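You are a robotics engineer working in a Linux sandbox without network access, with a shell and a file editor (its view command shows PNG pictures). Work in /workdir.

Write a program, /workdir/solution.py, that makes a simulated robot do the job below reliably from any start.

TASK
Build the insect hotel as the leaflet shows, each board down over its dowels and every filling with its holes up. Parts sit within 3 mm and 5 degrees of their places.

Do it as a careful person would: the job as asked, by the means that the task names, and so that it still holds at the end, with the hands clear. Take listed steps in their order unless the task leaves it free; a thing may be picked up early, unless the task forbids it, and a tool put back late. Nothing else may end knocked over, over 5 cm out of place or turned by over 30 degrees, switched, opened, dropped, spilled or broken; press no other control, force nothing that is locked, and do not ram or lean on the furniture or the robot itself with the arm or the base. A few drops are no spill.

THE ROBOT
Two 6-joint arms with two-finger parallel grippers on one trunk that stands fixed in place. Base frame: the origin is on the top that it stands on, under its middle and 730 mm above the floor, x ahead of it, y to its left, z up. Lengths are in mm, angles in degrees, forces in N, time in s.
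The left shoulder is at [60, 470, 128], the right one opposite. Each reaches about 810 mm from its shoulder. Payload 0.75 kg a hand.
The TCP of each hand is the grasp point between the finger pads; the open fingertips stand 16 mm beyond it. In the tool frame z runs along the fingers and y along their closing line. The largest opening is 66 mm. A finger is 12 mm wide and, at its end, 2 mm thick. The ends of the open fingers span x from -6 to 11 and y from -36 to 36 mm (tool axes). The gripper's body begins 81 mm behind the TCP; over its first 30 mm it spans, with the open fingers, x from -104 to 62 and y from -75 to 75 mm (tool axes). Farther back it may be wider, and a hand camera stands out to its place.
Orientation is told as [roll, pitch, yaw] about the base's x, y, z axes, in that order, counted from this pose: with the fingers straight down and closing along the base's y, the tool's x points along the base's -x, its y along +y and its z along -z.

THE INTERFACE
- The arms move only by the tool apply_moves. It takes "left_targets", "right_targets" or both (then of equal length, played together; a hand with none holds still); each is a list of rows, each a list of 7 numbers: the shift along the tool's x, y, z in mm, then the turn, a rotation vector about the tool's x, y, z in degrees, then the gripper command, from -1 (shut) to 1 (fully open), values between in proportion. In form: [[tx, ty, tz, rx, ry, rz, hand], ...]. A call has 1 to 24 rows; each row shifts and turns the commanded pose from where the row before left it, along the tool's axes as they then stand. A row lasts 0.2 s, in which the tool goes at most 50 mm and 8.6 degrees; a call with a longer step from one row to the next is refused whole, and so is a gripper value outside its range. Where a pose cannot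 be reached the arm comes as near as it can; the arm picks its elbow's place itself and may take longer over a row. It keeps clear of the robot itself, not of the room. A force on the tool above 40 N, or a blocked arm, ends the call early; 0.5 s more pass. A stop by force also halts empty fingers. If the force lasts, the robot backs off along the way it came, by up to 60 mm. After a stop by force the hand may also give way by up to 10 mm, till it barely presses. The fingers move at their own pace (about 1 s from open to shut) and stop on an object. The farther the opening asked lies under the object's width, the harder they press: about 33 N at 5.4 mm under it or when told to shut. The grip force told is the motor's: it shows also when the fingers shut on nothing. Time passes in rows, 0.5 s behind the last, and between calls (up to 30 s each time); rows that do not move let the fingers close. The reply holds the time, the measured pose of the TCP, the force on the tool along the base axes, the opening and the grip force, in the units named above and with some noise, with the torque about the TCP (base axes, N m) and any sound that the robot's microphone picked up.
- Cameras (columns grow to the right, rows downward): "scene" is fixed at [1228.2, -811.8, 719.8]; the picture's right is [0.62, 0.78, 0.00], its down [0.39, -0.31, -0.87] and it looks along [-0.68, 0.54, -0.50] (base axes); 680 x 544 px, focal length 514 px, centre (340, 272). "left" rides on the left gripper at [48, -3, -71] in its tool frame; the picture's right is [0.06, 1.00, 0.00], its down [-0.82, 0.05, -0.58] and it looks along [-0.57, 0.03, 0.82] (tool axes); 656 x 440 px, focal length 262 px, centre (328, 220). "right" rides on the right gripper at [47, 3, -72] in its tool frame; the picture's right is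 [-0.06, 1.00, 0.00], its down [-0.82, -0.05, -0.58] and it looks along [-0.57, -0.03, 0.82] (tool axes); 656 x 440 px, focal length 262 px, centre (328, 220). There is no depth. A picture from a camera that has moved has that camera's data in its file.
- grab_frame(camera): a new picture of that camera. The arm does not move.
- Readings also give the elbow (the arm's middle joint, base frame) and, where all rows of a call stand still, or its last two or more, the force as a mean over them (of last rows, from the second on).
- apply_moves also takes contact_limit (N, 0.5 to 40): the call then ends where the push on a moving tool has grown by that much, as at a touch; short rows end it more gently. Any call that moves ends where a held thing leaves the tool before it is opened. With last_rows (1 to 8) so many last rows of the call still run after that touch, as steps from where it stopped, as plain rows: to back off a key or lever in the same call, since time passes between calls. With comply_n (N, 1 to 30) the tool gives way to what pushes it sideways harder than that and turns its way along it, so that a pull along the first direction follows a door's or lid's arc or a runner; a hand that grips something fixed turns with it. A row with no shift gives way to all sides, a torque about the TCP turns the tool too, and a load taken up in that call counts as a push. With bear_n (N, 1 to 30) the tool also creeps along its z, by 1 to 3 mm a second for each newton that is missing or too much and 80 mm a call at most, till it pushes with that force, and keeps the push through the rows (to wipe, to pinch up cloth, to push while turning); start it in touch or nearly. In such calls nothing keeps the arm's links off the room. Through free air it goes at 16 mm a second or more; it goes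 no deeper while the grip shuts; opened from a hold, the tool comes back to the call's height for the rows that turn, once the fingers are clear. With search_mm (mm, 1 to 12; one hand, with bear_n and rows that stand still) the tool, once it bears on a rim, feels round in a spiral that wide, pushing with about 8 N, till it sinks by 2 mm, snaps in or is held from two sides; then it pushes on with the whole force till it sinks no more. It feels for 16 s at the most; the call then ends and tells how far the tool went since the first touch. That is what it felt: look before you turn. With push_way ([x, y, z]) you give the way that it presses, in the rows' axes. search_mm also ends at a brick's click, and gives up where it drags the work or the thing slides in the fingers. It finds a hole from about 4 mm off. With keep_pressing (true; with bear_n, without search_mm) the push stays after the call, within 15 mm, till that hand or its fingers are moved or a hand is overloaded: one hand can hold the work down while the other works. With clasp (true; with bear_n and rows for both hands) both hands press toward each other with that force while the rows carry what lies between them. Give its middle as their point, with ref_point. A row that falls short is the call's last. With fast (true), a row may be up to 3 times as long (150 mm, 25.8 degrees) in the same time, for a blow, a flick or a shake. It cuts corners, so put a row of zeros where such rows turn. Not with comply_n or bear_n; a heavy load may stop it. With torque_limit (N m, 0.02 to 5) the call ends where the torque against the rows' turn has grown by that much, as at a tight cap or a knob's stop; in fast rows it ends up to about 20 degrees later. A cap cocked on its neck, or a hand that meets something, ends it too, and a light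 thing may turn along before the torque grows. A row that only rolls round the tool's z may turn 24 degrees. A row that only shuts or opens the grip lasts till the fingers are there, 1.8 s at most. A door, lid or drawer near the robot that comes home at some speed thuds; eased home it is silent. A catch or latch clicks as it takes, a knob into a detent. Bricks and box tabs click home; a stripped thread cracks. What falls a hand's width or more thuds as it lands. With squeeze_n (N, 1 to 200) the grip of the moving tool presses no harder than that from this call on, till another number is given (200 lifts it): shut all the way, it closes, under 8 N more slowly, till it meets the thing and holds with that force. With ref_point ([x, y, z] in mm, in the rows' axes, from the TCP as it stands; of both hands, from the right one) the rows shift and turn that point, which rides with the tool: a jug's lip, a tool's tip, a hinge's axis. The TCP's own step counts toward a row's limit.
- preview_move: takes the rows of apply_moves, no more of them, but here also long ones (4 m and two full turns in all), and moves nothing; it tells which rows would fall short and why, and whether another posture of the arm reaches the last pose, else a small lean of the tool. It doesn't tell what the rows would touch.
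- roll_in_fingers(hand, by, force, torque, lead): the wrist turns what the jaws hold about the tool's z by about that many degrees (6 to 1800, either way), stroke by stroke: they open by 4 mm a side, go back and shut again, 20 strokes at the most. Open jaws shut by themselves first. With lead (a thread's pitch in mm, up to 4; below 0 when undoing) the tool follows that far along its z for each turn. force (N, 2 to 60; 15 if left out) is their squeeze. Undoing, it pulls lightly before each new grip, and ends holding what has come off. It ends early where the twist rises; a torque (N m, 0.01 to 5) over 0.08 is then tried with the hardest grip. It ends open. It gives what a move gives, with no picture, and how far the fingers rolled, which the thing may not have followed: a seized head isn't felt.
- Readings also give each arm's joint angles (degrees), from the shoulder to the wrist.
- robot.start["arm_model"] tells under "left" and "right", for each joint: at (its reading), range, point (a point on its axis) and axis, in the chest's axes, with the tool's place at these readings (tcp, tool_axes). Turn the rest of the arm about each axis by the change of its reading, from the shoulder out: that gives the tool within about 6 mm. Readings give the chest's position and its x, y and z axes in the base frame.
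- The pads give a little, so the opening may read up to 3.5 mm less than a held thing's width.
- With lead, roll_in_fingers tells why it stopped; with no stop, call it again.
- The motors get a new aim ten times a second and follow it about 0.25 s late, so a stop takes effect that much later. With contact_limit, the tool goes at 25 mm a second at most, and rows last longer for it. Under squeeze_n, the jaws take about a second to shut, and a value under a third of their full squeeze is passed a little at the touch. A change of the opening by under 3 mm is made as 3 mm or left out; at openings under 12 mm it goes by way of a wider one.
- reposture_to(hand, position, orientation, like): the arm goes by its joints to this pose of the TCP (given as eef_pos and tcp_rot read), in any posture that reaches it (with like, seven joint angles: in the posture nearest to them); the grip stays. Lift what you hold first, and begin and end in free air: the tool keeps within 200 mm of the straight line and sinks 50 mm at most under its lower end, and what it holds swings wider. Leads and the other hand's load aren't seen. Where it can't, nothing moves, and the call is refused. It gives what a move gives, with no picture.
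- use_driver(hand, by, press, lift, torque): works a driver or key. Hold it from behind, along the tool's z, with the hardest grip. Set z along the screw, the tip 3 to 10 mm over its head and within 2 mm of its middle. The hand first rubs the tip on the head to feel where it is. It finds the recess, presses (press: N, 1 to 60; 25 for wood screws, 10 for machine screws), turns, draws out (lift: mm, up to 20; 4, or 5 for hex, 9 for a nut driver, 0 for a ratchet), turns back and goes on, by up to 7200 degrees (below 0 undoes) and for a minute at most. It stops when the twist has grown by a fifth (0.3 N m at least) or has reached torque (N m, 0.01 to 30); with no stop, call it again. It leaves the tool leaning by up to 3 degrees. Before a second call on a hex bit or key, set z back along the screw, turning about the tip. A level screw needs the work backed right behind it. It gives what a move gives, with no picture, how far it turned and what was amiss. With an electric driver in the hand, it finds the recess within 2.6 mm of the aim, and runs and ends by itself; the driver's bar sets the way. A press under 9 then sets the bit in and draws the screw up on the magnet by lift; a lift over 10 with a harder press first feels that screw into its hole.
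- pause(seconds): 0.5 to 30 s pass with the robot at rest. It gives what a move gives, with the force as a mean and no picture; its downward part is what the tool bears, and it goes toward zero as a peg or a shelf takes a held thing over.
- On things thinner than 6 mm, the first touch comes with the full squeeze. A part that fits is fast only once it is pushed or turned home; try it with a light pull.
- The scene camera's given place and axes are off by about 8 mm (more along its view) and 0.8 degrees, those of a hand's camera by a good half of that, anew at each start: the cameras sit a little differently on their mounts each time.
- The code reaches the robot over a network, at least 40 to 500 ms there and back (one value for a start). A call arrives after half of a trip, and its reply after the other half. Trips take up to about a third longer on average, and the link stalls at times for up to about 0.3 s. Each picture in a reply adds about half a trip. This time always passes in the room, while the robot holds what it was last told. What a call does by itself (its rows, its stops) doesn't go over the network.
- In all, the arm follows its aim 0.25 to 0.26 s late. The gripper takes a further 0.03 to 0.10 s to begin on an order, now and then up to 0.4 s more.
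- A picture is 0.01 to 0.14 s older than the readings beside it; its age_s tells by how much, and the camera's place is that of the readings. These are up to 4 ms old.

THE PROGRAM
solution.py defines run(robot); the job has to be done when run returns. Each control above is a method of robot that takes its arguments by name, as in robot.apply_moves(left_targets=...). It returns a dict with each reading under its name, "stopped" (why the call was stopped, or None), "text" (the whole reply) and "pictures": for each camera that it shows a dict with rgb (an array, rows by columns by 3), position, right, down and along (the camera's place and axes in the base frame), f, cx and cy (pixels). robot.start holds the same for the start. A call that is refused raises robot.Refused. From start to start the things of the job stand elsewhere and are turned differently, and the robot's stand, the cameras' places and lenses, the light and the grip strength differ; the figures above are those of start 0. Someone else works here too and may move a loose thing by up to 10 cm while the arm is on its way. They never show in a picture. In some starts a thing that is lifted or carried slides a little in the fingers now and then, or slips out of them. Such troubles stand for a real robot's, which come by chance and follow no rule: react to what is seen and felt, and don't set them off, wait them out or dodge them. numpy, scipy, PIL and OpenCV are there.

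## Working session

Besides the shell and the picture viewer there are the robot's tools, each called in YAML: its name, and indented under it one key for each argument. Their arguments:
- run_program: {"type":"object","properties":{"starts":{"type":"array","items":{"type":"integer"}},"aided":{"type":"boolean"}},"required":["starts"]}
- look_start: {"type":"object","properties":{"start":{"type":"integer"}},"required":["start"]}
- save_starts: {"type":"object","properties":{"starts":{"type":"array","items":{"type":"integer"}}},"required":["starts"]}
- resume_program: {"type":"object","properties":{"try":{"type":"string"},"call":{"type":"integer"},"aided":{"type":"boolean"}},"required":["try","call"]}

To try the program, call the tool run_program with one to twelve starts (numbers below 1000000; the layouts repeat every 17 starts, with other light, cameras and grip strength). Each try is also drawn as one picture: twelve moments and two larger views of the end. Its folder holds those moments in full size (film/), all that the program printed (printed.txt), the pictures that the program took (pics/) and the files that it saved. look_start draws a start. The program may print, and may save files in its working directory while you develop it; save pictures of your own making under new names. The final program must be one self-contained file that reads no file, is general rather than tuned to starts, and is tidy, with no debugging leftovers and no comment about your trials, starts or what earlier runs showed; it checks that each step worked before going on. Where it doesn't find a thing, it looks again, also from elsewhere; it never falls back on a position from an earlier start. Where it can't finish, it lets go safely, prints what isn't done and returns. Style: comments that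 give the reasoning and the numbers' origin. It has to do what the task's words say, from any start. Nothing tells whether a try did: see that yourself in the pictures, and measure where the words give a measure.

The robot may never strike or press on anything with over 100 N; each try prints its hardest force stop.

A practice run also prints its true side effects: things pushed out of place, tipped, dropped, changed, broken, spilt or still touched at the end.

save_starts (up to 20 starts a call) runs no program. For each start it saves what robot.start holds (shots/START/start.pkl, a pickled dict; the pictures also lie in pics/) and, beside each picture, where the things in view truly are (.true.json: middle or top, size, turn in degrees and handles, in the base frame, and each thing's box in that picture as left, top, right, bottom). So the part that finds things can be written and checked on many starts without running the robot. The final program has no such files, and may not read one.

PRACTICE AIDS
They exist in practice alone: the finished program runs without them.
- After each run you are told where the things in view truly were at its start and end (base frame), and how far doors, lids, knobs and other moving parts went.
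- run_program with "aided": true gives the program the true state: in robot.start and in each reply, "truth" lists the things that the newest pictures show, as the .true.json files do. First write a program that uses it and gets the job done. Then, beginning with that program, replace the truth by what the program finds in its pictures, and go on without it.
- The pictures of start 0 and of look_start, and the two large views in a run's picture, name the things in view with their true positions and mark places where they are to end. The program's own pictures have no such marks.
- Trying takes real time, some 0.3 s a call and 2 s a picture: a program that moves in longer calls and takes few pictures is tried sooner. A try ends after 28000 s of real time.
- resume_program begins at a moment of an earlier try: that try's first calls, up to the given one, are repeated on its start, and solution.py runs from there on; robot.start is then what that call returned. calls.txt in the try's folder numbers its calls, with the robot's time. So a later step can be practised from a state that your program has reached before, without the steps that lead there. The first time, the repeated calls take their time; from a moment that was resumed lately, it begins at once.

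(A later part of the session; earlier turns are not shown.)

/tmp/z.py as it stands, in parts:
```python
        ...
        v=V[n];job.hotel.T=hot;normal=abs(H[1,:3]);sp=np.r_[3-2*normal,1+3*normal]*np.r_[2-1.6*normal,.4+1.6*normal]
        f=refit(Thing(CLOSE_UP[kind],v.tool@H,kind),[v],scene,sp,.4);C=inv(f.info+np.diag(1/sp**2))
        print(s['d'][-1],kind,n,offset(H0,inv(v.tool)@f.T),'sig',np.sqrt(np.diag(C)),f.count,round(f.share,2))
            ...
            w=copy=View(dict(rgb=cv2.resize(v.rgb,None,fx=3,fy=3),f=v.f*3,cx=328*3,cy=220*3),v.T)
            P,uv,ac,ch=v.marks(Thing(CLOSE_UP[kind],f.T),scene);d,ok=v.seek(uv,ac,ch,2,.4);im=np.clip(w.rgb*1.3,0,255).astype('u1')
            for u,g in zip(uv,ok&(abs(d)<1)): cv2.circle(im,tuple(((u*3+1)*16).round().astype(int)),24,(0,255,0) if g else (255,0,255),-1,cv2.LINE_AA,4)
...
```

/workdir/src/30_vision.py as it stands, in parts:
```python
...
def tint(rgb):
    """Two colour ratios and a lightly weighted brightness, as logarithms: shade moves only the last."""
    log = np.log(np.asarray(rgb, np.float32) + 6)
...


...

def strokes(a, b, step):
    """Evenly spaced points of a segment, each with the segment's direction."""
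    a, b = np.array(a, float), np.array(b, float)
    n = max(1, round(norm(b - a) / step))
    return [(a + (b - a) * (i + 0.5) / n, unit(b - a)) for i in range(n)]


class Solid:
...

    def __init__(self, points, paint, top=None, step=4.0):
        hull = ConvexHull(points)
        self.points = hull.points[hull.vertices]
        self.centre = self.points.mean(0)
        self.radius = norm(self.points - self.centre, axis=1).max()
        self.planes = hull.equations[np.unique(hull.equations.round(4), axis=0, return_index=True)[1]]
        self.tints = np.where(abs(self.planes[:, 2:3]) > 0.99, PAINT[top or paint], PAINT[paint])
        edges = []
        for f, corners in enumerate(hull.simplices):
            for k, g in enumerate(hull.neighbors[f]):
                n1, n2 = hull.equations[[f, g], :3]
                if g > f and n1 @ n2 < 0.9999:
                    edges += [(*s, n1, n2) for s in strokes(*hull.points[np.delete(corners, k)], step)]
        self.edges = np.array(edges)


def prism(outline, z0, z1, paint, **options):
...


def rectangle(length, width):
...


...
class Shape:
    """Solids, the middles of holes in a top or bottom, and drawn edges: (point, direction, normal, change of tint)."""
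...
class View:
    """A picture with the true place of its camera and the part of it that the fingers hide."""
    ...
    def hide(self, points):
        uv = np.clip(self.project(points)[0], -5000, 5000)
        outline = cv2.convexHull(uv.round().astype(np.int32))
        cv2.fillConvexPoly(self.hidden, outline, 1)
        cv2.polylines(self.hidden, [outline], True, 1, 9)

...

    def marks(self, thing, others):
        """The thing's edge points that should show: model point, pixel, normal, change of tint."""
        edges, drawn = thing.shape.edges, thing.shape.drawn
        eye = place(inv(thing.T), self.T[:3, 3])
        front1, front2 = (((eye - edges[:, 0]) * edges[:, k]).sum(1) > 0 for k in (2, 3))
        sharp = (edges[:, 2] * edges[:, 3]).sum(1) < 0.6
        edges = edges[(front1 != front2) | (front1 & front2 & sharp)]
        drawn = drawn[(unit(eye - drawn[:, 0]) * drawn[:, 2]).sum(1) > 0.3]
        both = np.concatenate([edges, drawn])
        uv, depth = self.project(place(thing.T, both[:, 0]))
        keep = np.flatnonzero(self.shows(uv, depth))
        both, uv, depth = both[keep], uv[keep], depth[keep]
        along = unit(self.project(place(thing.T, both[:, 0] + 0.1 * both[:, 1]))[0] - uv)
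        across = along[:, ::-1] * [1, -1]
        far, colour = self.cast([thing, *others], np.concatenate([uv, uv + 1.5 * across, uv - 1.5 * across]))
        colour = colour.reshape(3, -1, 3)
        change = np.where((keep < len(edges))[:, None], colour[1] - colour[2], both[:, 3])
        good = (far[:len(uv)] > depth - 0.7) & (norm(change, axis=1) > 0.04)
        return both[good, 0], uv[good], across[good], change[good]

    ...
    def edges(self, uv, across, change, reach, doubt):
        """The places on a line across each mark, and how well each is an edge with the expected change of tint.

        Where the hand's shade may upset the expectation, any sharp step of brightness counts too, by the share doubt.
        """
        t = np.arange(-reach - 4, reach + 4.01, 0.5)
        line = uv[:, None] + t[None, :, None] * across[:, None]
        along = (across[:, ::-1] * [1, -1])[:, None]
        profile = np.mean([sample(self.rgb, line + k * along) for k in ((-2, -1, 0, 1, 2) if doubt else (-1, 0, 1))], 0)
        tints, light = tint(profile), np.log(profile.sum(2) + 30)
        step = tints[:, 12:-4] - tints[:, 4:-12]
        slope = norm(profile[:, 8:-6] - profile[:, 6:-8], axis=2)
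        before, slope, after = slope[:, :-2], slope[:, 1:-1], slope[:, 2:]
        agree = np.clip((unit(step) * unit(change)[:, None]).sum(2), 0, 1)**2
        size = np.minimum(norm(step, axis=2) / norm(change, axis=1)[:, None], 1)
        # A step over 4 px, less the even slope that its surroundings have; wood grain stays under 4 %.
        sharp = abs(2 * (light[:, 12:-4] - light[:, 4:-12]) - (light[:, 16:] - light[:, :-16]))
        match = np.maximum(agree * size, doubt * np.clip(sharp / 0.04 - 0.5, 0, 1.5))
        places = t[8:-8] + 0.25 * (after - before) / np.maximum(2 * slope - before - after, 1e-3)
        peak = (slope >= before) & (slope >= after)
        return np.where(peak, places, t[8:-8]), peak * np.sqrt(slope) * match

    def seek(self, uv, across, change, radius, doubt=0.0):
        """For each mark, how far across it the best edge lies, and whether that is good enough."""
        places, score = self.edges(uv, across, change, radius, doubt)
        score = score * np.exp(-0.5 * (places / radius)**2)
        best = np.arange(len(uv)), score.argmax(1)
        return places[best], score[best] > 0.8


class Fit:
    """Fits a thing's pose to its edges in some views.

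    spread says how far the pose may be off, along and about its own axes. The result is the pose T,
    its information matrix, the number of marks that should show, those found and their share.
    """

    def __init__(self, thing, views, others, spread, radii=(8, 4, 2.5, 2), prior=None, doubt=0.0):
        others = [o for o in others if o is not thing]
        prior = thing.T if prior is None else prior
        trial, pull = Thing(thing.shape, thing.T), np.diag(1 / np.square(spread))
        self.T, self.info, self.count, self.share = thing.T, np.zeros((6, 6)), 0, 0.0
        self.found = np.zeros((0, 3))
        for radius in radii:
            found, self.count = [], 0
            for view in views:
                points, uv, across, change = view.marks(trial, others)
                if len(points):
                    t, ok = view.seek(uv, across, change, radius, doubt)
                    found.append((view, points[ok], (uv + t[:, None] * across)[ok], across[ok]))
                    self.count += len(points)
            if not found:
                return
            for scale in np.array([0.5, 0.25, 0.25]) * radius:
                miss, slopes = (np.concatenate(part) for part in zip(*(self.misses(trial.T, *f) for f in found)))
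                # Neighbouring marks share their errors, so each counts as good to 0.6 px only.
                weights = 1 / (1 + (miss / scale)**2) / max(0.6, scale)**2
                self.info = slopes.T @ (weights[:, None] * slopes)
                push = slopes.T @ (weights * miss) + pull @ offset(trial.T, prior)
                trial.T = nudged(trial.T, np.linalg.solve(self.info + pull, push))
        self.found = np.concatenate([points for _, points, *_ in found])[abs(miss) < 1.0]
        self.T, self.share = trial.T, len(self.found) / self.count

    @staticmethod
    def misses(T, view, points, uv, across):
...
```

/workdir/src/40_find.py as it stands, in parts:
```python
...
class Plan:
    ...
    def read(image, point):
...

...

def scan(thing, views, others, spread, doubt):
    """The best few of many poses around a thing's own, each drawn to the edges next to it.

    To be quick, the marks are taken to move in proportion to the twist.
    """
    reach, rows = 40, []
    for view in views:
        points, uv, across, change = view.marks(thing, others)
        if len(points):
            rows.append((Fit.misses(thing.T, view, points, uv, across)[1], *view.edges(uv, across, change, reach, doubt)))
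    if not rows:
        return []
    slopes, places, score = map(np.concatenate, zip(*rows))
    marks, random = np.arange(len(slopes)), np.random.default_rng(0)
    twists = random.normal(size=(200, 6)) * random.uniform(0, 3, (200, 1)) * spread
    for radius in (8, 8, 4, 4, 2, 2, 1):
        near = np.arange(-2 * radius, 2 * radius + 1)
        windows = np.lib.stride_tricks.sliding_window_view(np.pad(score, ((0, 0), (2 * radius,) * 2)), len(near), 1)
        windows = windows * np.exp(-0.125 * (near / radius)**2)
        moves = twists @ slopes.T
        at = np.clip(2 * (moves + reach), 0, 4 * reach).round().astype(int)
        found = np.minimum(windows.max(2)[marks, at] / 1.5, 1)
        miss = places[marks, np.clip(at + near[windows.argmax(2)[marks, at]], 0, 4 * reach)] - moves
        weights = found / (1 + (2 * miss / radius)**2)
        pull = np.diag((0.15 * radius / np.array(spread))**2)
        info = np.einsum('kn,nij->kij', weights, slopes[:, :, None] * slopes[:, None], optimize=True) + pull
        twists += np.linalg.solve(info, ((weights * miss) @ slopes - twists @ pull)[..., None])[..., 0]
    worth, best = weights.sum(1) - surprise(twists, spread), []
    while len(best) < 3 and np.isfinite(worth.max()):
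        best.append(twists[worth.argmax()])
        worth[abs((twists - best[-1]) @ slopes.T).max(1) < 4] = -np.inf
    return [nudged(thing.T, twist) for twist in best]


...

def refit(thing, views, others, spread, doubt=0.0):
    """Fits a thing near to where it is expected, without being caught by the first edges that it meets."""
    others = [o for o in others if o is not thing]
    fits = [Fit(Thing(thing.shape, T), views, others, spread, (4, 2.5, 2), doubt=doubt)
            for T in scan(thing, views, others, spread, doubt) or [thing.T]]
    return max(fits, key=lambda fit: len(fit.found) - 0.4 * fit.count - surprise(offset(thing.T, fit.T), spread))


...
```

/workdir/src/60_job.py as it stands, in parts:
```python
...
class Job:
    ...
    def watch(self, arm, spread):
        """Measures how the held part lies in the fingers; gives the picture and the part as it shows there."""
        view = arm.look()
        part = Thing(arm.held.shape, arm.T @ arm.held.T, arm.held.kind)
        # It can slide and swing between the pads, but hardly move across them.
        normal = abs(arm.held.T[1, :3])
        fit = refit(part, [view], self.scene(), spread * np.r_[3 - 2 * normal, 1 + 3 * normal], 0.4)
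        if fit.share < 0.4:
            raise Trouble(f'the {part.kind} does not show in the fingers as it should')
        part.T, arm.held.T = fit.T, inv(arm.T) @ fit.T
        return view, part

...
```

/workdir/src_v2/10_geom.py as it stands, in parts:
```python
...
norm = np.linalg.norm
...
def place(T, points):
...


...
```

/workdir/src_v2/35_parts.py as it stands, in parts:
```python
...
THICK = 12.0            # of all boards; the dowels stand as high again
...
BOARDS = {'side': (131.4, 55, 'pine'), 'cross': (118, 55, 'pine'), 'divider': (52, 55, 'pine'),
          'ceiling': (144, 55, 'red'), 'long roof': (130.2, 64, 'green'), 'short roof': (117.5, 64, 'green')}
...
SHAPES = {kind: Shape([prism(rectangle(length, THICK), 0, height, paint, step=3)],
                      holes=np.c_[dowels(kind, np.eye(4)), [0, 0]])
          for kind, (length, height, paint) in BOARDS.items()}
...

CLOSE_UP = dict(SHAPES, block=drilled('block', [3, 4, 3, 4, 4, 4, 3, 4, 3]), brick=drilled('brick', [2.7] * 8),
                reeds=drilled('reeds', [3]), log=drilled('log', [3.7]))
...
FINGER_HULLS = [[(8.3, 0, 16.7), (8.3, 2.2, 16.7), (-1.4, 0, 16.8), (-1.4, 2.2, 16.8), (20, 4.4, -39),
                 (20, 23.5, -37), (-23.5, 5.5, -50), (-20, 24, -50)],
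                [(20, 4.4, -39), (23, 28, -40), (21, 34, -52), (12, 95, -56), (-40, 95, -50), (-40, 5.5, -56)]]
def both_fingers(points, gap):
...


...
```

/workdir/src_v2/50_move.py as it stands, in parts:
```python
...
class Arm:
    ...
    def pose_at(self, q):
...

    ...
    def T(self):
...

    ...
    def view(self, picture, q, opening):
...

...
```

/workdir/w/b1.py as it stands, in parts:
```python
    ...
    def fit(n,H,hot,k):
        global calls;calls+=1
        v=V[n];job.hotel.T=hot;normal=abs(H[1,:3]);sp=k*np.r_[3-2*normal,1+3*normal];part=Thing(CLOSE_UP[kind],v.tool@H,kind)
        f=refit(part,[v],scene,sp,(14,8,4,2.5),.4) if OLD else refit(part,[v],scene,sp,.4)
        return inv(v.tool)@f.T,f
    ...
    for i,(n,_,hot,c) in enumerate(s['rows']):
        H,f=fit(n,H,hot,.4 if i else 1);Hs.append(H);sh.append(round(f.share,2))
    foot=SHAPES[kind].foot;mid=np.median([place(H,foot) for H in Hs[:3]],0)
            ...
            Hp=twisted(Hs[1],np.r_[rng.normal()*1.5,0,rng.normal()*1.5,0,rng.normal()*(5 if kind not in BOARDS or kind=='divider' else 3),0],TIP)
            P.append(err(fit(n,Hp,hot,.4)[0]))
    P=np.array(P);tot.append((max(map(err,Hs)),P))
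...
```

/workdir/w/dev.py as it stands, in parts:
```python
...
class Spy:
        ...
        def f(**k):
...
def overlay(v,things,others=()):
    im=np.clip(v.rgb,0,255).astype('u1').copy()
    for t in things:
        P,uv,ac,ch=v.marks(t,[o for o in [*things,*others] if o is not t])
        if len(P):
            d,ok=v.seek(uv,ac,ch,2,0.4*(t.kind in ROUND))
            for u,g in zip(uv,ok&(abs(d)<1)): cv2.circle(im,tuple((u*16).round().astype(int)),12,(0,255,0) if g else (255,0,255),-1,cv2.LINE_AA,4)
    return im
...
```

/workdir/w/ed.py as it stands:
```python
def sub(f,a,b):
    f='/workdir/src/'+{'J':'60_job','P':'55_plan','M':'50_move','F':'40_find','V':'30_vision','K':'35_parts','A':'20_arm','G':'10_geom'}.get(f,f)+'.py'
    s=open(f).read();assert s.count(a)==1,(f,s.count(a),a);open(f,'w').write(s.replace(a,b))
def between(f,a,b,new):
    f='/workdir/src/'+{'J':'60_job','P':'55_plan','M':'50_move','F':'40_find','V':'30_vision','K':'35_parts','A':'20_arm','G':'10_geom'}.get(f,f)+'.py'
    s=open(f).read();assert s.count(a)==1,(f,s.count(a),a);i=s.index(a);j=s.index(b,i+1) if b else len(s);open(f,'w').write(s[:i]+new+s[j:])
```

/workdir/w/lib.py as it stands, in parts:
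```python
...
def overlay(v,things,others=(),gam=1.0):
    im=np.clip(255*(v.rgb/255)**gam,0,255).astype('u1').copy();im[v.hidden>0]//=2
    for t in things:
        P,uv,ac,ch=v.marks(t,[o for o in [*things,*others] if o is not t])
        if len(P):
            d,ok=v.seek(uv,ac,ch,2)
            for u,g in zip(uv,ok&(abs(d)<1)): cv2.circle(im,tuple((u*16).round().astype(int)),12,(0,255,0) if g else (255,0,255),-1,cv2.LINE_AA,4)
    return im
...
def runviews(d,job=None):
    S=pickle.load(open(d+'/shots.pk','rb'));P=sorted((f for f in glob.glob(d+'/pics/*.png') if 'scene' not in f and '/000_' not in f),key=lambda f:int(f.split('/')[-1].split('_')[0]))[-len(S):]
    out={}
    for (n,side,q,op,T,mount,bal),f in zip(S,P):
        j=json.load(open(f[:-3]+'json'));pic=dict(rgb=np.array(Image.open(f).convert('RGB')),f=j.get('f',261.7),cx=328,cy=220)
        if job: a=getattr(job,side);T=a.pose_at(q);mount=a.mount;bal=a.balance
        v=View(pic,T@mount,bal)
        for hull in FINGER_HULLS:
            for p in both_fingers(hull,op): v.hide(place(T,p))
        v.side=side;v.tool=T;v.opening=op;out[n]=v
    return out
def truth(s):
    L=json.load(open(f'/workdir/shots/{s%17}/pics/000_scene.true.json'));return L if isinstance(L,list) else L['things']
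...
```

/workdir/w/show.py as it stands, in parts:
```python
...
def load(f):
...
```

View /workdir/w/v.png

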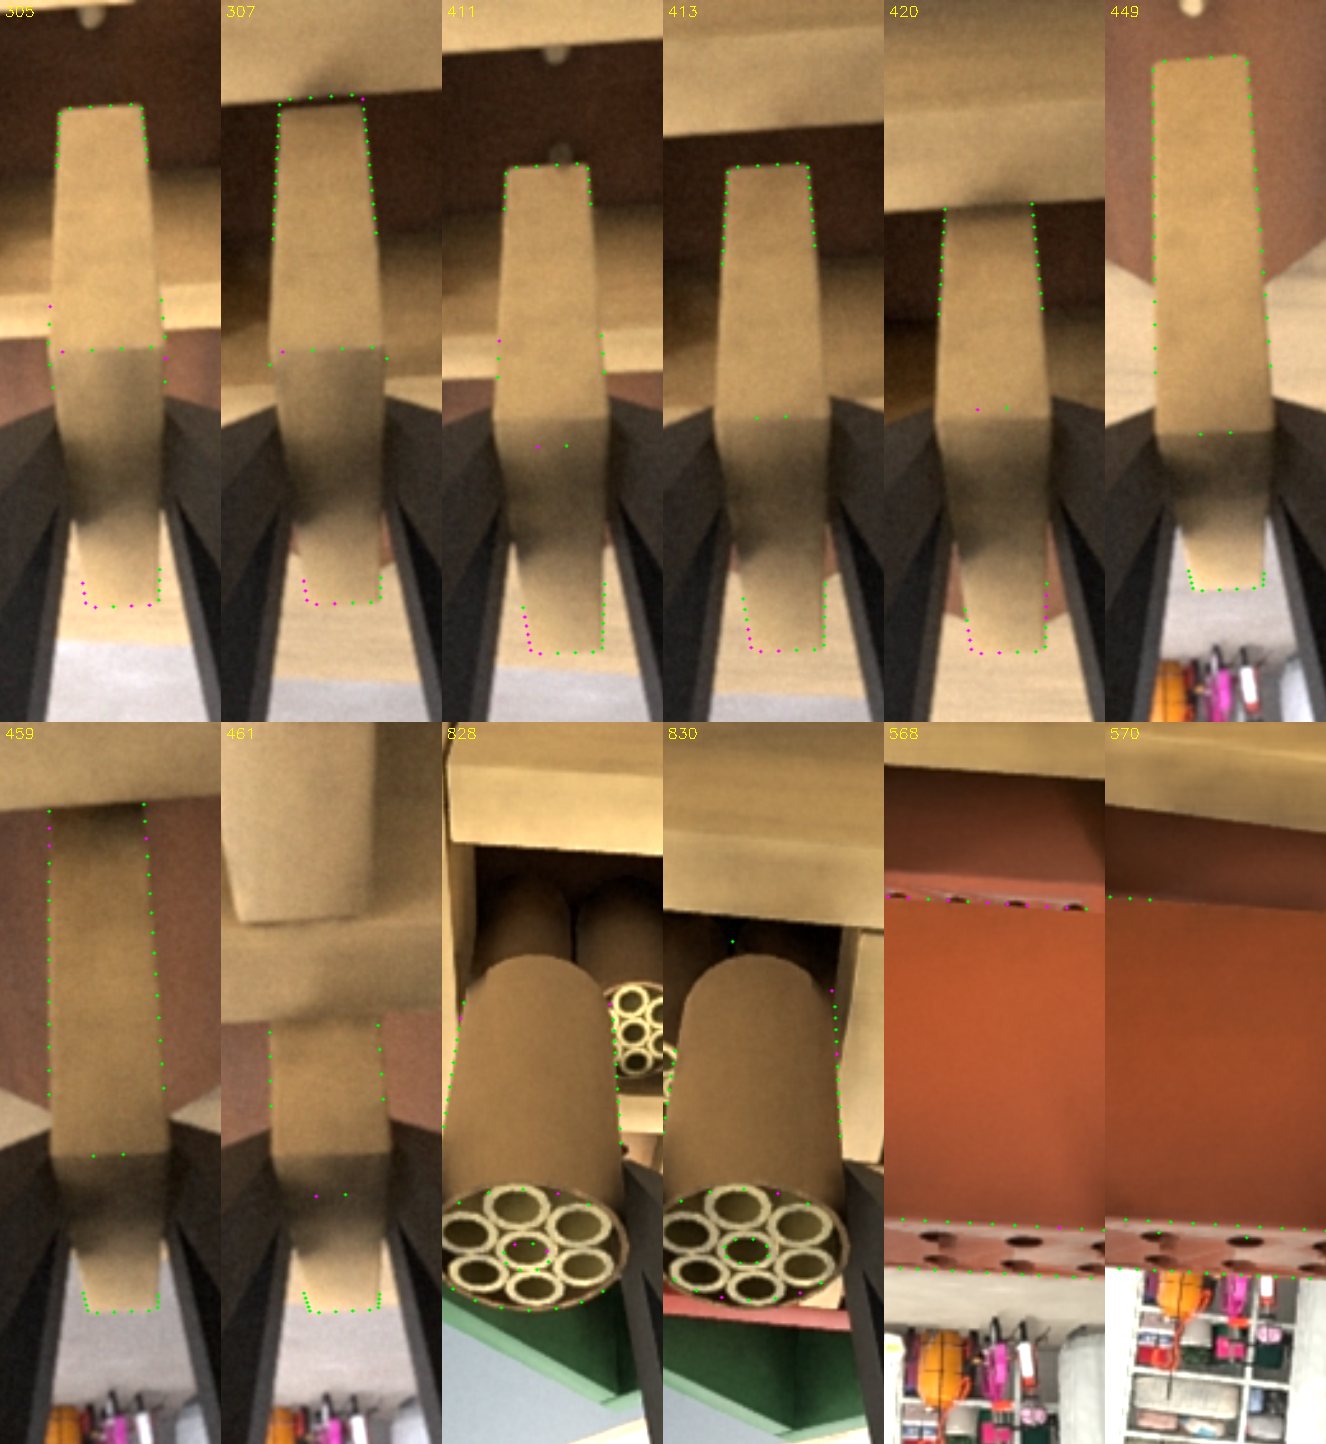

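```bash
cd /workdir; cat > /tmp/e.py <<'E'
exec(open('/workdir/w/ed.py').read())
sub('V','''    def marks(self, thing, others):
        """The thing's edge points that should show: model point, pixel, normal, change of tint."""''','''    def marks(self, thing, others, faint=False):
        """The thing's edge points that should show, if asked the faint ones too: model point, pixel, normal, change of tint."""''')
sub('V','''        good = (far[:len(uv)] > depth - 0.7) & (norm(change, axis=1) > 0.04)
''','''        far = far.reshape(3, -1)
        if faint:
            # Of two like faces, one behind the other, the farther is mostly in shade.
            change = change + np.outer((keep < len(edges)) * np.clip((far[2] - far[1]) / 10, -1, 1)**3, 0.05 * Z)
        good = (far[0] > depth - 0.7) & (norm(change, axis=1) > 0.04)
''')
sub('V','''        Where the hand's shade may upset the expectation, any sharp step of brightness counts too, by the share doubt.''','''        Between like colours shade may upset the expectation; there any sharp step counts too, by the share doubt.''')
sub('V','''        match = np.maximum(agree * size, doubt * np.clip(sharp / 0.04 - 0.5, 0, 1.5))
''','''        alike = np.clip(1.5 - norm(change[:, :2], axis=1, keepdims=True) / 0.2, 0, 1)
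        match = np.maximum(agree * size, doubt * alike * np.clip(sharp / 0.04 - 0.5, 0, 1.5))
''')
sub('V','''best edge lies, and whether that is good enough."""''','''best edge lies, and its score; 0.8 is good enough."""''')
sub('V','return places[best], score[best] > 0.8','return places[best], score[best]')
sub('V','''class Fit:
''','''def credit(score):
    """What an edge is worth as evidence: about 1 for a clear one."""
    return 1.5 * score / (score + 2)


class Fit:
''')
sub('V','''its information matrix, the number of marks that should show, those found and their share.''','''its information matrix, the number of marks that should show, those found, their share and their worth.''')
sub('V','''self.T, self.info, self.count, self.share = thing.T, np.zeros((6, 6)), 0, 0.0''','''self.T, self.info, self.count, self.share, self.worth = thing.T, np.zeros((6, 6)), 0, 0.0, 0.0''')
sub('V','''            found, self.count = [], 0
''','''            found, scores, self.count = [], [], 0
''')
sub('V','''view.marks(trial, others)
                if len(points):
                    t, ok = view.seek(uv, across, change, radius, doubt)
''','''view.marks(trial, others, doubt > 0)
                if len(points):
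                    t, score = view.seek(uv, across, change, radius, doubt)
                    ok = score > 0.8
                    scores.append(score[ok])
''')
sub('V','''                weights = 1 / (1 + (miss / scale)**2) / max(0.6, scale)**2
''','''                weights = credit(np.concatenate(scores)) / (1 + (miss / scale)**2) / max(0.6, scale)**2
''')
sub('V','''        self.T, self.share = trial.T, len(self.found) / self.count
''','''        self.T, self.share = trial.T, len(self.found) / self.count
        self.worth = 0.6**2 * weights.sum() - 0.3 * self.count
''')
sub('F','view.marks(thing, others)\n        if len(points):\n            rows','view.marks(thing, others, doubt > 0)\n        if len(points):\n            rows')
sub('F','found = np.minimum(windows.max(2)[marks, at] / 1.5, 1)','found = credit(windows.max(2)[marks, at])')
sub('F','''        pull = np.diag((0.15 * radius / np.array(spread))**2)
''','')
sub('F','''    marks, random = np.arange(len(slopes)), np.random.default_rng(0)
''','''    marks, random, pull = np.arange(len(slopes)), np.random.default_rng(0), np.diag(0.6**2 / np.square(spread))
''')
sub('F','len(fit.found) - 0.4 * fit.count - surprise','fit.worth - surprise')
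sub('K','''CLOSE_UP = dict(SHAPES, block''','''def shaded(kind):
    """A board in the fingers: the hand's shade makes its top darker than its sides."""
    length, height, paint = BOARDS[kind]
    solid = prism(rectangle(length, THICK), 0, height, paint, step=2)
    solid.tints = solid.tints - np.outer(solid.planes[:, 2] > 0.5, 0.18 * Z)
    return Shape([solid])


CLOSE_UP = dict({kind: shaded(kind) for kind in BOARDS}, block''')
E
python3 /tmp/e.py; sed -i 's/d,ok=v.seek(uv,ac,ch,2)/d,ok=v.seek(uv,ac,ch,2);ok=ok>.8/' w/lib.py; sed -i 's/d,ok=v.seek(uv,ac,ch,2,0.4\*(t.kind in ROUND))/d,ok=v.seek(uv,ac,ch,2,0.4);ok=ok>.8/; s/v.marks(t,\[o for o in \[\*things,\*others\] if o is not t\])/v.marks(t,[o for o in [*things,*others] if o is not t],True)/' w/dev.py
sed -i 's/v.marks(Thing(CLOSE_UP\[kind\],f.T),scene);d,ok=v.seek(uv,ac,ch,2,.4)/v.marks(Thing(CLOSE_UP[kind],f.T),scene,True);d,ok=v.seek(uv,ac,ch,2,.4);ok=ok>.8/' /tmp/z.py
export OMP_NUM_THREADS=1 OPENBLAS_NUM_THREADS=1; (python3 w/b1.py src > /tmp/o2.txt 2>&1 &) ; python3 /tmp/z.py
```

```text
bash:  6602 Killed                     python3 /tmp/z.py
```

View /workdir/w/v.png

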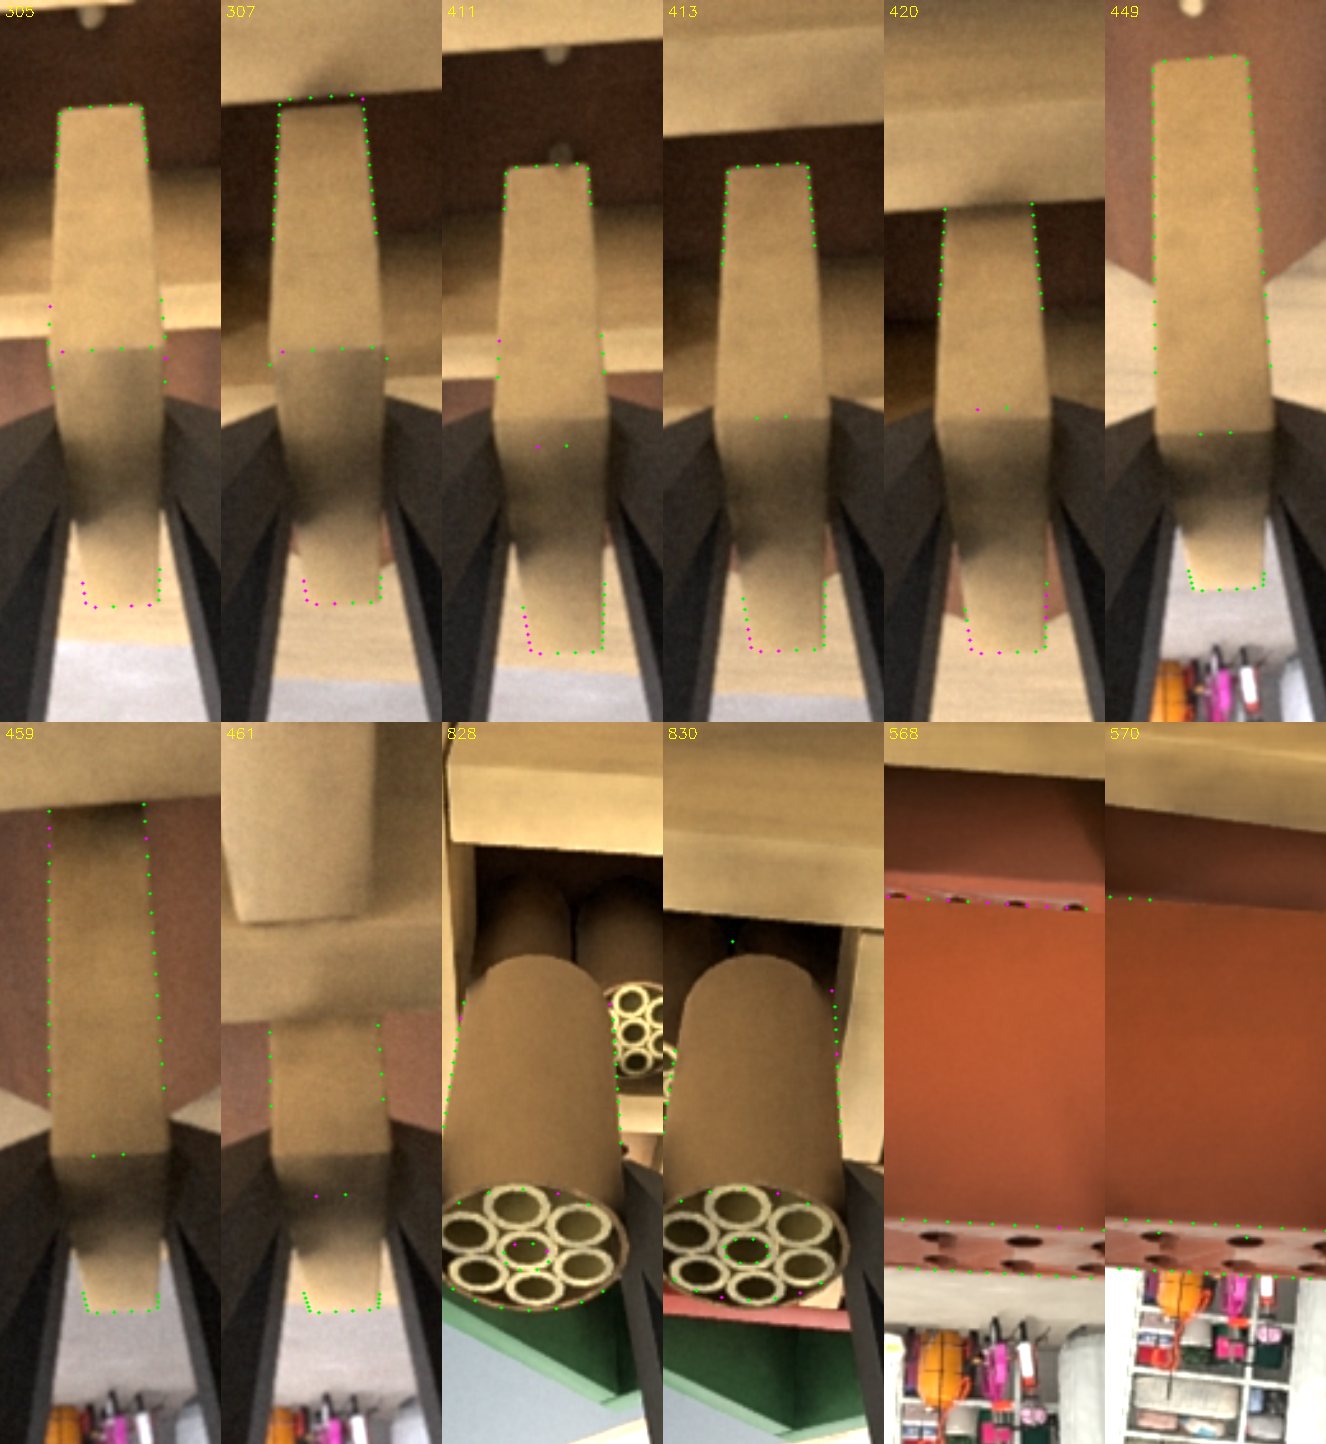

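```bash
cd /workdir; python3 - <<'E'
s=open('w/lib.py').read()
a=s.index("    out={}\n    for (n,side");b=s.index("def truth")
s=s[:a]+'''    index={r[0]:(r,f) for r,f in zip(S,P)}
    class Lazy(dict):
        def __getitem__(s,n):
            (n,side,q,op,T,mount,bal),f=index[n]
            j=json.load(open(f[:-3]+'json'));pic=dict(rgb=np.array(Image.open(f).convert('RGB')),f=j.get('f',261.7),cx=328,cy=220)
            if job: a=getattr(job,side);T=a.pose_at(q);mount=a.mount;bal=a.balance
            v=View(pic,T@mount,bal)
            for hull in FINGER_HULLS:
                for p in both_fingers(hull,op): v.hide(place(T,p))
            v.side=side;v.tool=T;v.opening=op;v.q=q;return v
        def items(s): return [(n,s[n]) for n in index]
        def values(s): return [s[n] for n in index]
    return Lazy.fromkeys(index) if False else (lambda d:(d.update(dict.fromkeys(index)),d)[1])(Lazy())
'''+s[b:]
open('w/lib.py','w').write(s)
E
pkill -f b1.py; export OMP_NUM_THREADS=1 OPENBLAS_NUM_THREADS=1; (python3 w/b1.py src > /tmp/o2.txt 2>&1 &) ; python3 /tmp/z.py
```

```text
0 divider 305 [-1.23  0.21  0.29  0.37  0.82 -0.17] sig [0.13 0.09 0.3  0.1  0.15 0.14] 88 0.81
0 divider 307 [-2.53  0.39 -0.12  0.51  2.14  0.09] sig [0.14 0.1  0.32 0.11 0.17 0.15] 84 0.83
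0 divider 315 [-3.29  0.16 -0.98  0.5   3.2  -0.33] sig [0.54 0.12 0.6  0.13 0.71 0.14] 64 0.84
0 divider 317 [-2.46  0.16  0.84  0.5   1.5  -0.49] sig [0.46 0.22 0.25 0.24 0.27 0.14] 42 0.9
0 divider 348 [-0.05  0.26  3.29  0.45 -0.29  0.14] sig [0.12 0.09 0.19 0.1  0.14 0.13] 90 0.87
0 divider 350 [-1.3   0.12  2.77  0.47  1.15 -0.2 ] sig [0.13 0.1  0.34 0.1  0.17 0.14] 85 0.87
0 divider 411 [ 4.77  0.48  5.76  0.82 -0.46 -0.07] sig [0.15 0.11 0.2  0.13 0.18 0.14] 82 0.82
0 divider 413 [3.59 0.62 7.08 1.06 2.35 0.19] sig [0.19 0.1  0.43 0.13 0.3  0.16] 82 0.8
0 divider 420 [3.72 0.42 6.05 0.67 0.19 0.06] sig [0.36 0.13 0.22 0.16 0.29 0.14] 64 0.8
0 divider 422 [ 3.85  0.38  6.16  0.68  0.09 -0.09] sig [0.59 0.25 0.29 0.28 0.31 0.13] 39 0.95
0 divider 429 [ 7.56  0.65  7.86  0.39 -6.04 -0.03] sig [2.76 0.29 1.51 0.31 1.36 0.41] 17 0.76
0 divider 449 [-0.68  0.1   1.34  0.2  -1.49  0.24] sig [0.15 0.12 0.15 0.16 0.2  0.16] 63 1.0
0 divider 451 [-1.32  0.17  1.74  0.33 -0.19  0.3 ] sig [0.14 0.11 0.14 0.14 0.15 0.15] 72 0.93
0 divider 459 [-1.33  0.1   1.72  0.22 -0.2   0.2 ] sig [0.5  0.15 0.2  0.19 0.23 0.15] 65 0.75
0 divider 461 [ 0.18 -0.    1.17  0.18 -0.4   0.45] sig [1.14 0.27 0.4  0.3  0.34 0.19] 33 0.82
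0 divider 468 [7.76 0.18 2.43 0.24 3.38 0.2 ] sig [1.66 0.28 0.4  0.3  0.4  0.38] 34 0.65
0 reeds 828 [ 0.27 -0.25  3.85 -0.81 -0.78  0.  ] sig [0.13 0.11 0.19 0.21 0.21 0.41] 50 0.82
0 reeds 830 [ 0.38 -0.37  3.35 -0.67 -0.5  -0.03] sig [0.15 0.13 0.25 0.21 0.24 0.41] 48 0.77
2 divider 234 [ 0.37 -0.02  0.98 -0.26 -0.07  0.54] sig [0.14 0.1  0.19 0.11 0.13 0.16] 82 0.91
2 divider 236 [ 0.4  -0.36  0.91 -0.3  -0.03 -0.21] sig [0.14 0.09 0.18 0.1  0.13 0.14] 84 0.99
2 divider 244 [ 0.42 -0.25  0.91 -0.16 -0.07 -0.2 ] sig [0.36 0.11 0.21 0.12 0.21 0.15] 65 0.98
2 divider 246 [ 1.5  -0.02  2.18 -0.31 -1.66  0.58] sig [0.53 0.21 0.3  0.23 0.29 0.17] 41 0.95
2 divider 279 [-0.34  0.05  0.81  0.27 -0.16 -0.23] sig [0.14 0.1  0.19 0.11 0.12 0.18] 79 0.91
2 divider 281 [-0.28  0.09  0.73  0.17 -0.15 -0.02] sig [0.15 0.1  0.17 0.1  0.13 0.17] 79 1.0
2 divider 287 [-0.32  0.04  0.62  0.15 -0.05 -0.06] sig [0.15 0.16 0.2  0.1  0.13 0.35] 73 0.97
2 divider 289 [-0.35  0.04  0.64  0.18 -0.05 -0.07] sig [0.16 0.17 0.33 0.1  0.17 0.36] 72 0.94
2 divider 296 [-0.46  0.15  0.91  0.12 -0.11  0.28] sig [0.15 0.12 0.22 0.1  0.14 0.24] 78 0.97
2 brick 568 [ 0.29  0.2  -0.11  1.86 -0.26  0.4 ] sig [0.08 0.13 0.07 0.2  0.16 0.28] 82 0.85
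2 brick 570 [ 0.19  0.28 -0.    2.08 -0.13  0.03] sig [0.09 0.15 0.07 0.18 0.16 0.29] 69 0.87
```

View /workdir/w/v.png

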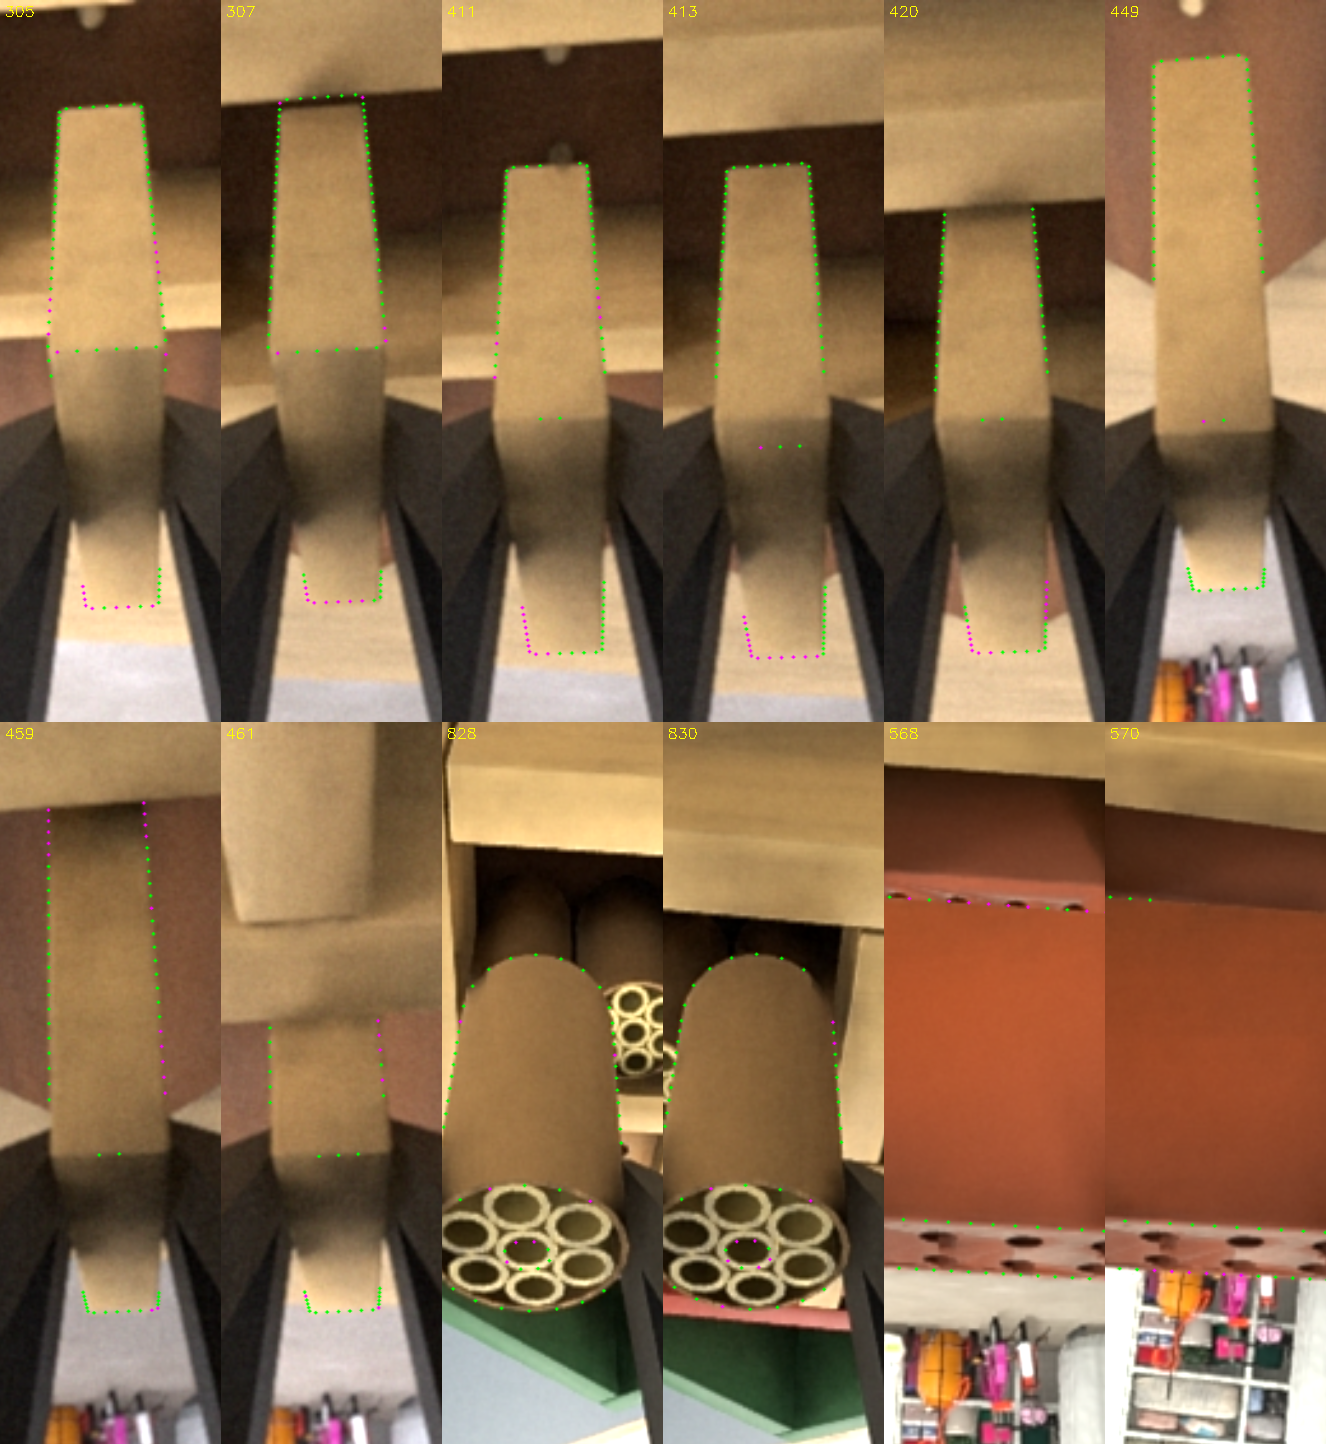

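```bash
cd /workdir; cat > /tmp/e.py <<'E'
exec(open('/workdir/w/ed.py').read())
sub('V','def strokes(a, b, step):','def strokes(a, b, step, least=1):')
sub('V','n = max(1, round(','n = max(least, round(')
sub('V','top=None, step=4.0):','top=None, step=4.0, least=1):')
sub('V','np.delete(corners, k)], step)]','np.delete(corners, k)], step, least)]')
sub('V','''        size = np.minimum(norm(step, axis=2) / norm(change, axis=1)[:, None], 1)
''','''        size = norm(step, axis=2) / norm(change, axis=1)[:, None] + 1e-6
        size = np.clip(np.minimum(size, 3 / size), 0, 1)
''')
sub('V','[outline], True, 1, 9)','[outline], True, 1, 7)')
sub('K','paint, step=2)','paint, step=5, least=10)')
sub('K','''its top darker than its sides."""''','''its top darker than its sides.

    Its short edges tell how it has swung, so they get as many marks as the long ones.
    """''')
sub('F','random.uniform(0, 3, (200, 1)) * spread','np.geomspace(0.5, wide, 200)[:, None] * spread')
sub('F','def scan(thing, views, others, spread, doubt):','def scan(thing, views, others, spread, wide, doubt):')
sub('F','def refit(thing, views, others, spread, doubt=0.0):','def refit(thing, views, others, spread, wide=3, doubt=0.0):')
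sub('F','in scan(thing, views, others, spread, doubt) or [thing.T]]','in [thing.T, *scan(thing, views, others, spread, wide, doubt)]]')
sub('F','len(best) < 3','len(best) < 2')
sub('J',"1 + 3 * normal], 0.4)","1 + 3 * normal], 3 / spread, 0.4)")
E
python3 /tmp/e.py; sed -i 's/refit(part,\[v\],scene,sp,.4)/refit(part,[v],scene,sp,3\/k,.4)/; s/hot,.4 if i else 1/hot,.2 if i else 1/; s/fit(n,Hp,hot,.4)/fit(n,Hp,hot,[.2,1,1][k])/' w/b1.py; sed -i 's/scene,sp,.4)/scene,sp,2,.4)/' /tmp/z.py
pkill -f b1.py; export OMP_NUM_THREADS=1 OPENBLAS_NUM_THREADS=1; (python3 w/b1.py src > /tmp/o2.txt 2>&1 &) ; python3 /tmp/z.py; sleep 150; cat /tmp/o2.txt
```

```text
0 divider 305 [-1.07  0.28 -0.16  0.43  0.97 -0.07] sig [0.12 0.14 0.27 0.17 0.12 0.19] 60 0.75
0 divider 307 [-1.69  0.14  1.84  0.34  0.3  -0.32] sig [0.12 0.14 0.21 0.16 0.11 0.21] 57 0.82
0 divider 315 [-2.08  0.15  0.83  0.33  1.19 -0.11] sig [0.47 0.16 0.28 0.18 0.28 0.21] 43 0.72
0 divider 317 [-2.34  0.17  0.8   0.42  1.44 -0.32] sig [0.68 0.24 0.36 0.27 0.33 0.2 ] 33 0.85
0 divider 348 [ 0.    0.25  3.25  0.43 -0.25  0.14] sig [0.1  0.13 0.17 0.14 0.11 0.2 ] 59 0.83
0 divider 350 [-0.2   0.24  4.3   0.37 -0.49  0.21] sig [0.13 0.13 0.22 0.14 0.12 0.19] 56 0.79
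0 divider 411 [ 4.77  0.45  5.71  0.77 -0.17 -0.1 ] sig [0.13 0.15 0.17 0.18 0.14 0.19] 52 0.81
0 divider 413 [ 4.88  0.54  5.41  0.86 -0.04  0.13] sig [0.14 0.15 0.26 0.18 0.15 0.19] 54 0.87
0 divider 420 [3.77 0.44 6.09 0.69 0.17 0.1 ] sig [0.55 0.18 0.29 0.22 0.27 0.19] 38 0.74
0 divider 422 [ 4.11  0.39  6.05  0.73 -0.04 -0.11] sig [0.91 0.26 0.45 0.29 0.38 0.19] 30 0.93
0 divider 429 [ 9.16  0.51  6.87  0.48 -3.96 -0.05] sig [4.52 0.32 2.39 0.33 1.92 0.42] 18 0.83
0 divider 449 [-1.29  0.04  1.68  0.14 -0.07  0.14] sig [0.12 0.16 0.12 0.22 0.12 0.21] 45 1.0
0 divider 451 [-1.33  0.14  1.75  0.29 -0.22  0.26] sig [0.12 0.14 0.13 0.18 0.13 0.19] 49 0.94
0 divider 459 [-0.66  0.05  1.49  0.23 -0.33  0.26] sig [0.7  0.18 0.26 0.23 0.23 0.19] 39 0.85
0 divider 461 [ 0.03  0.02  1.18  0.19 -0.4   0.43] sig [1.61 0.27 0.57 0.3  0.42 0.26] 26 0.88
0 divider 468 [ 6.69  0.17  1.44  0.32 -4.4   0.3 ] sig [2.53 0.29 1.   0.3  0.71 0.39] 23 0.91
0 reeds 828 [ 0.26 -0.25  3.85 -0.81 -0.77  0.  ] sig [0.14 0.11 0.19 0.21 0.21 0.41] 50 0.84
0 reeds 830 [ 0.41 -0.39  3.23 -0.65 -0.43 -0.03] sig [0.15 0.13 0.27 0.22 0.25 0.41] 48 0.79
2 divider 234 [ 0.39 -0.22  0.92 -0.21 -0.06  0.06] sig [0.12 0.14 0.16 0.15 0.1  0.22] 58 0.91
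2 divider 236 [ 0.38 -0.32  0.94 -0.24 -0.05 -0.17] sig [0.12 0.13 0.15 0.14 0.1  0.17] 58 0.97
2 divider 244 [ 0.51 -0.25  0.87 -0.14 -0.11 -0.2 ] sig [0.56 0.15 0.31 0.18 0.25 0.18] 42 1.0
2 divider 246 [ 1.65 -0.13  2.15 -0.32 -1.76  0.35] sig [0.88 0.25 0.49 0.28 0.39 0.27] 32 0.84
2 divider 279 [-0.38  0.1   0.87  0.29 -0.17 -0.11] sig [0.12 0.13 0.16 0.15 0.1  0.2 ] 56 0.95
2 divider 281 [-0.33  0.09  0.81  0.22 -0.16 -0.09] sig [0.13 0.13 0.15 0.15 0.1  0.2 ] 55 1.0
2 divider 287 [-0.33  0.05  0.66  0.16 -0.07 -0.06] sig [0.14 0.17 0.19 0.15 0.11 0.34] 50 0.88
2 divider 289 [-0.43  0.    0.83  0.17 -0.1  -0.14] sig [0.14 0.17 0.26 0.15 0.13 0.35] 50 0.9
2 divider 296 [-0.49  0.    0.97  0.14 -0.11 -0.06] sig [0.13 0.14 0.21 0.14 0.11 0.25] 54 0.96
2 brick 568 [ 0.33  0.44 -0.04  2.32 -0.32  0.45] sig [0.09 0.13 0.07 0.17 0.16 0.29] 82 0.87
2 brick 570 [ 0.2   0.28 -0.01  2.09 -0.16  0.09] sig [0.08 0.15 0.07 0.18 0.16 0.29] 71 0.87
0 side       90 seq [0.6 0.6] share 0.8 perturbed med 0.7 bad 0/6
0 side       183 seq [0.2 0.  0.1] share 0.85 perturbed med 0.1 bad 0/9
0 cross      211 seq [0.1 0.1 0.3 0.4] share 0.7 perturbed med 0.1 bad 0/12
0 cross      267 seq [0.  0.  0.1 0.2 0.2] share 0.67 perturbed med 0.1 bad 1/12
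0 divider    305 seq [0.  0.  0.7 1. ] share 0.72 perturbed med 0.6 bad 4/12
0 divider    348 seq [0. 0.] share 0.81 perturbed med 0.8 bad 3/6
0 divider    411 seq [0.1 0.  0.7 0.6 0.6] share 0.71 perturbed med 1.0 bad 4/12
0 divider    449 seq [0.  0.1 0.2 0.2 0.1] share 0.82 perturbed med 0.1 bad 4/12
0 ceiling    487 seq [0.1 0.  0.2 0.2] share 0.94 perturbed med 0.2 bad 0/12
0 long roof  550 seq [0.1 0.1] share 0.96 perturbed med 0.2 bad 0/6
0 short roof 604 seq [0.3 0.1 0.2 0.2 0.5] share 0.81 perturbed med 0.2 bad 0/12
0 block      646 seq [0. 0.] share 0.9 perturbed med 0.1 bad 0/6
0 block      672 seq [0. 0.] share 0.86 perturbed med 0.1 bad 0/6
0 brick      696 seq [0.1 0.1] share 0.86 perturbed med 0.2 bad 0/6
0 brick      743 seq [0.1 0.1] share 0.79 perturbed med 0.2 bad 1/6
0 reeds      777 seq [0. 0.] share 0.83 perturbed med 0.1 bad 0/6
0 reeds      803 seq [0. 0.] share 0.82 perturbed med 0.0 bad 0/6
0 reeds      828 seq [0. 0.] share 0.77 perturbed med 0.1 bad 2/6
0 reeds      853 seq [0.1 0.1] share 0.77 perturbed med 0.5 bad 0/6
0 log        879 seq [0. 0.] share 0.93 perturbed med 0.1 bad 0/6
2 side       59 seq [0.1 0.  0. ] share 0.89 perturbed med 0.0 bad 0/9
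2 side       110 seq [0.2 0.  0.1] share 0.82 perturbed med 0.1 bad 0/9
2 cross      151 seq [0.1 0.1 0.3 0.2 0.1] share 0.73 perturbed med 0.2 bad 0/12
2 cross      196 seq [0.  0.  0.  0.1 0.7] share 0.9 perturbed med 0.1 bad 0/12
2 divider    234 seq [0.2 0.  0.1 0.6] share 0.85 perturbed med 0.3 bad 3/12
2 divider    279 seq [0.  0.  0.1 0.1 0.2] share 0.9 perturbed med 0.2 bad 2/12
2 ceiling    314 seq [0.  0.  0.1 0.1] share 0.88 perturbed med 0.1 bad 0/12
2 long roof  358 seq [0.  0.  0.1 0.1 0.3] share 0.98 perturbed med 0.1 bad 0/12
2 short roof 395 seq [0.1 0.  0.1 0.1] share 0.99 perturbed med 0.1 bad 0/12
2 block      483 seq [0. 0.] share 0.92 perturbed med 0.1 bad 0/6
2 block      513 seq [0.1 0.1] share 0.79 perturbed med 2.4 bad 4/6
2 brick      539 seq [0. 0.] share 0.88 perturbed med 0.1 bad 0/6
2 brick      568 seq [0.1 0.1] share 0.87 perturbed med 0.5 bad 2/6
2 reeds      641 seq [0.1 0.1] share 0.94 perturbed med 0.1 bad 0/6
2 reeds      667 seq [0.1 0.1] share 0.82 perturbed med 0.2 bad 1/6
2 reeds      704 seq [0.2 0.2] share 0.91 perturbed med 0.2 bad 1/6
2 reeds      740 seq [0.1 0.1] share 0.81 perturbed med 0.2 bad 1/6
2 log        767 seq [0.1 0.  0.1] share 0.85 perturbed med 0.1 bad 1/9
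seq max mean 0.20 bad 0.105 median 0.13 s/call 0.06
```

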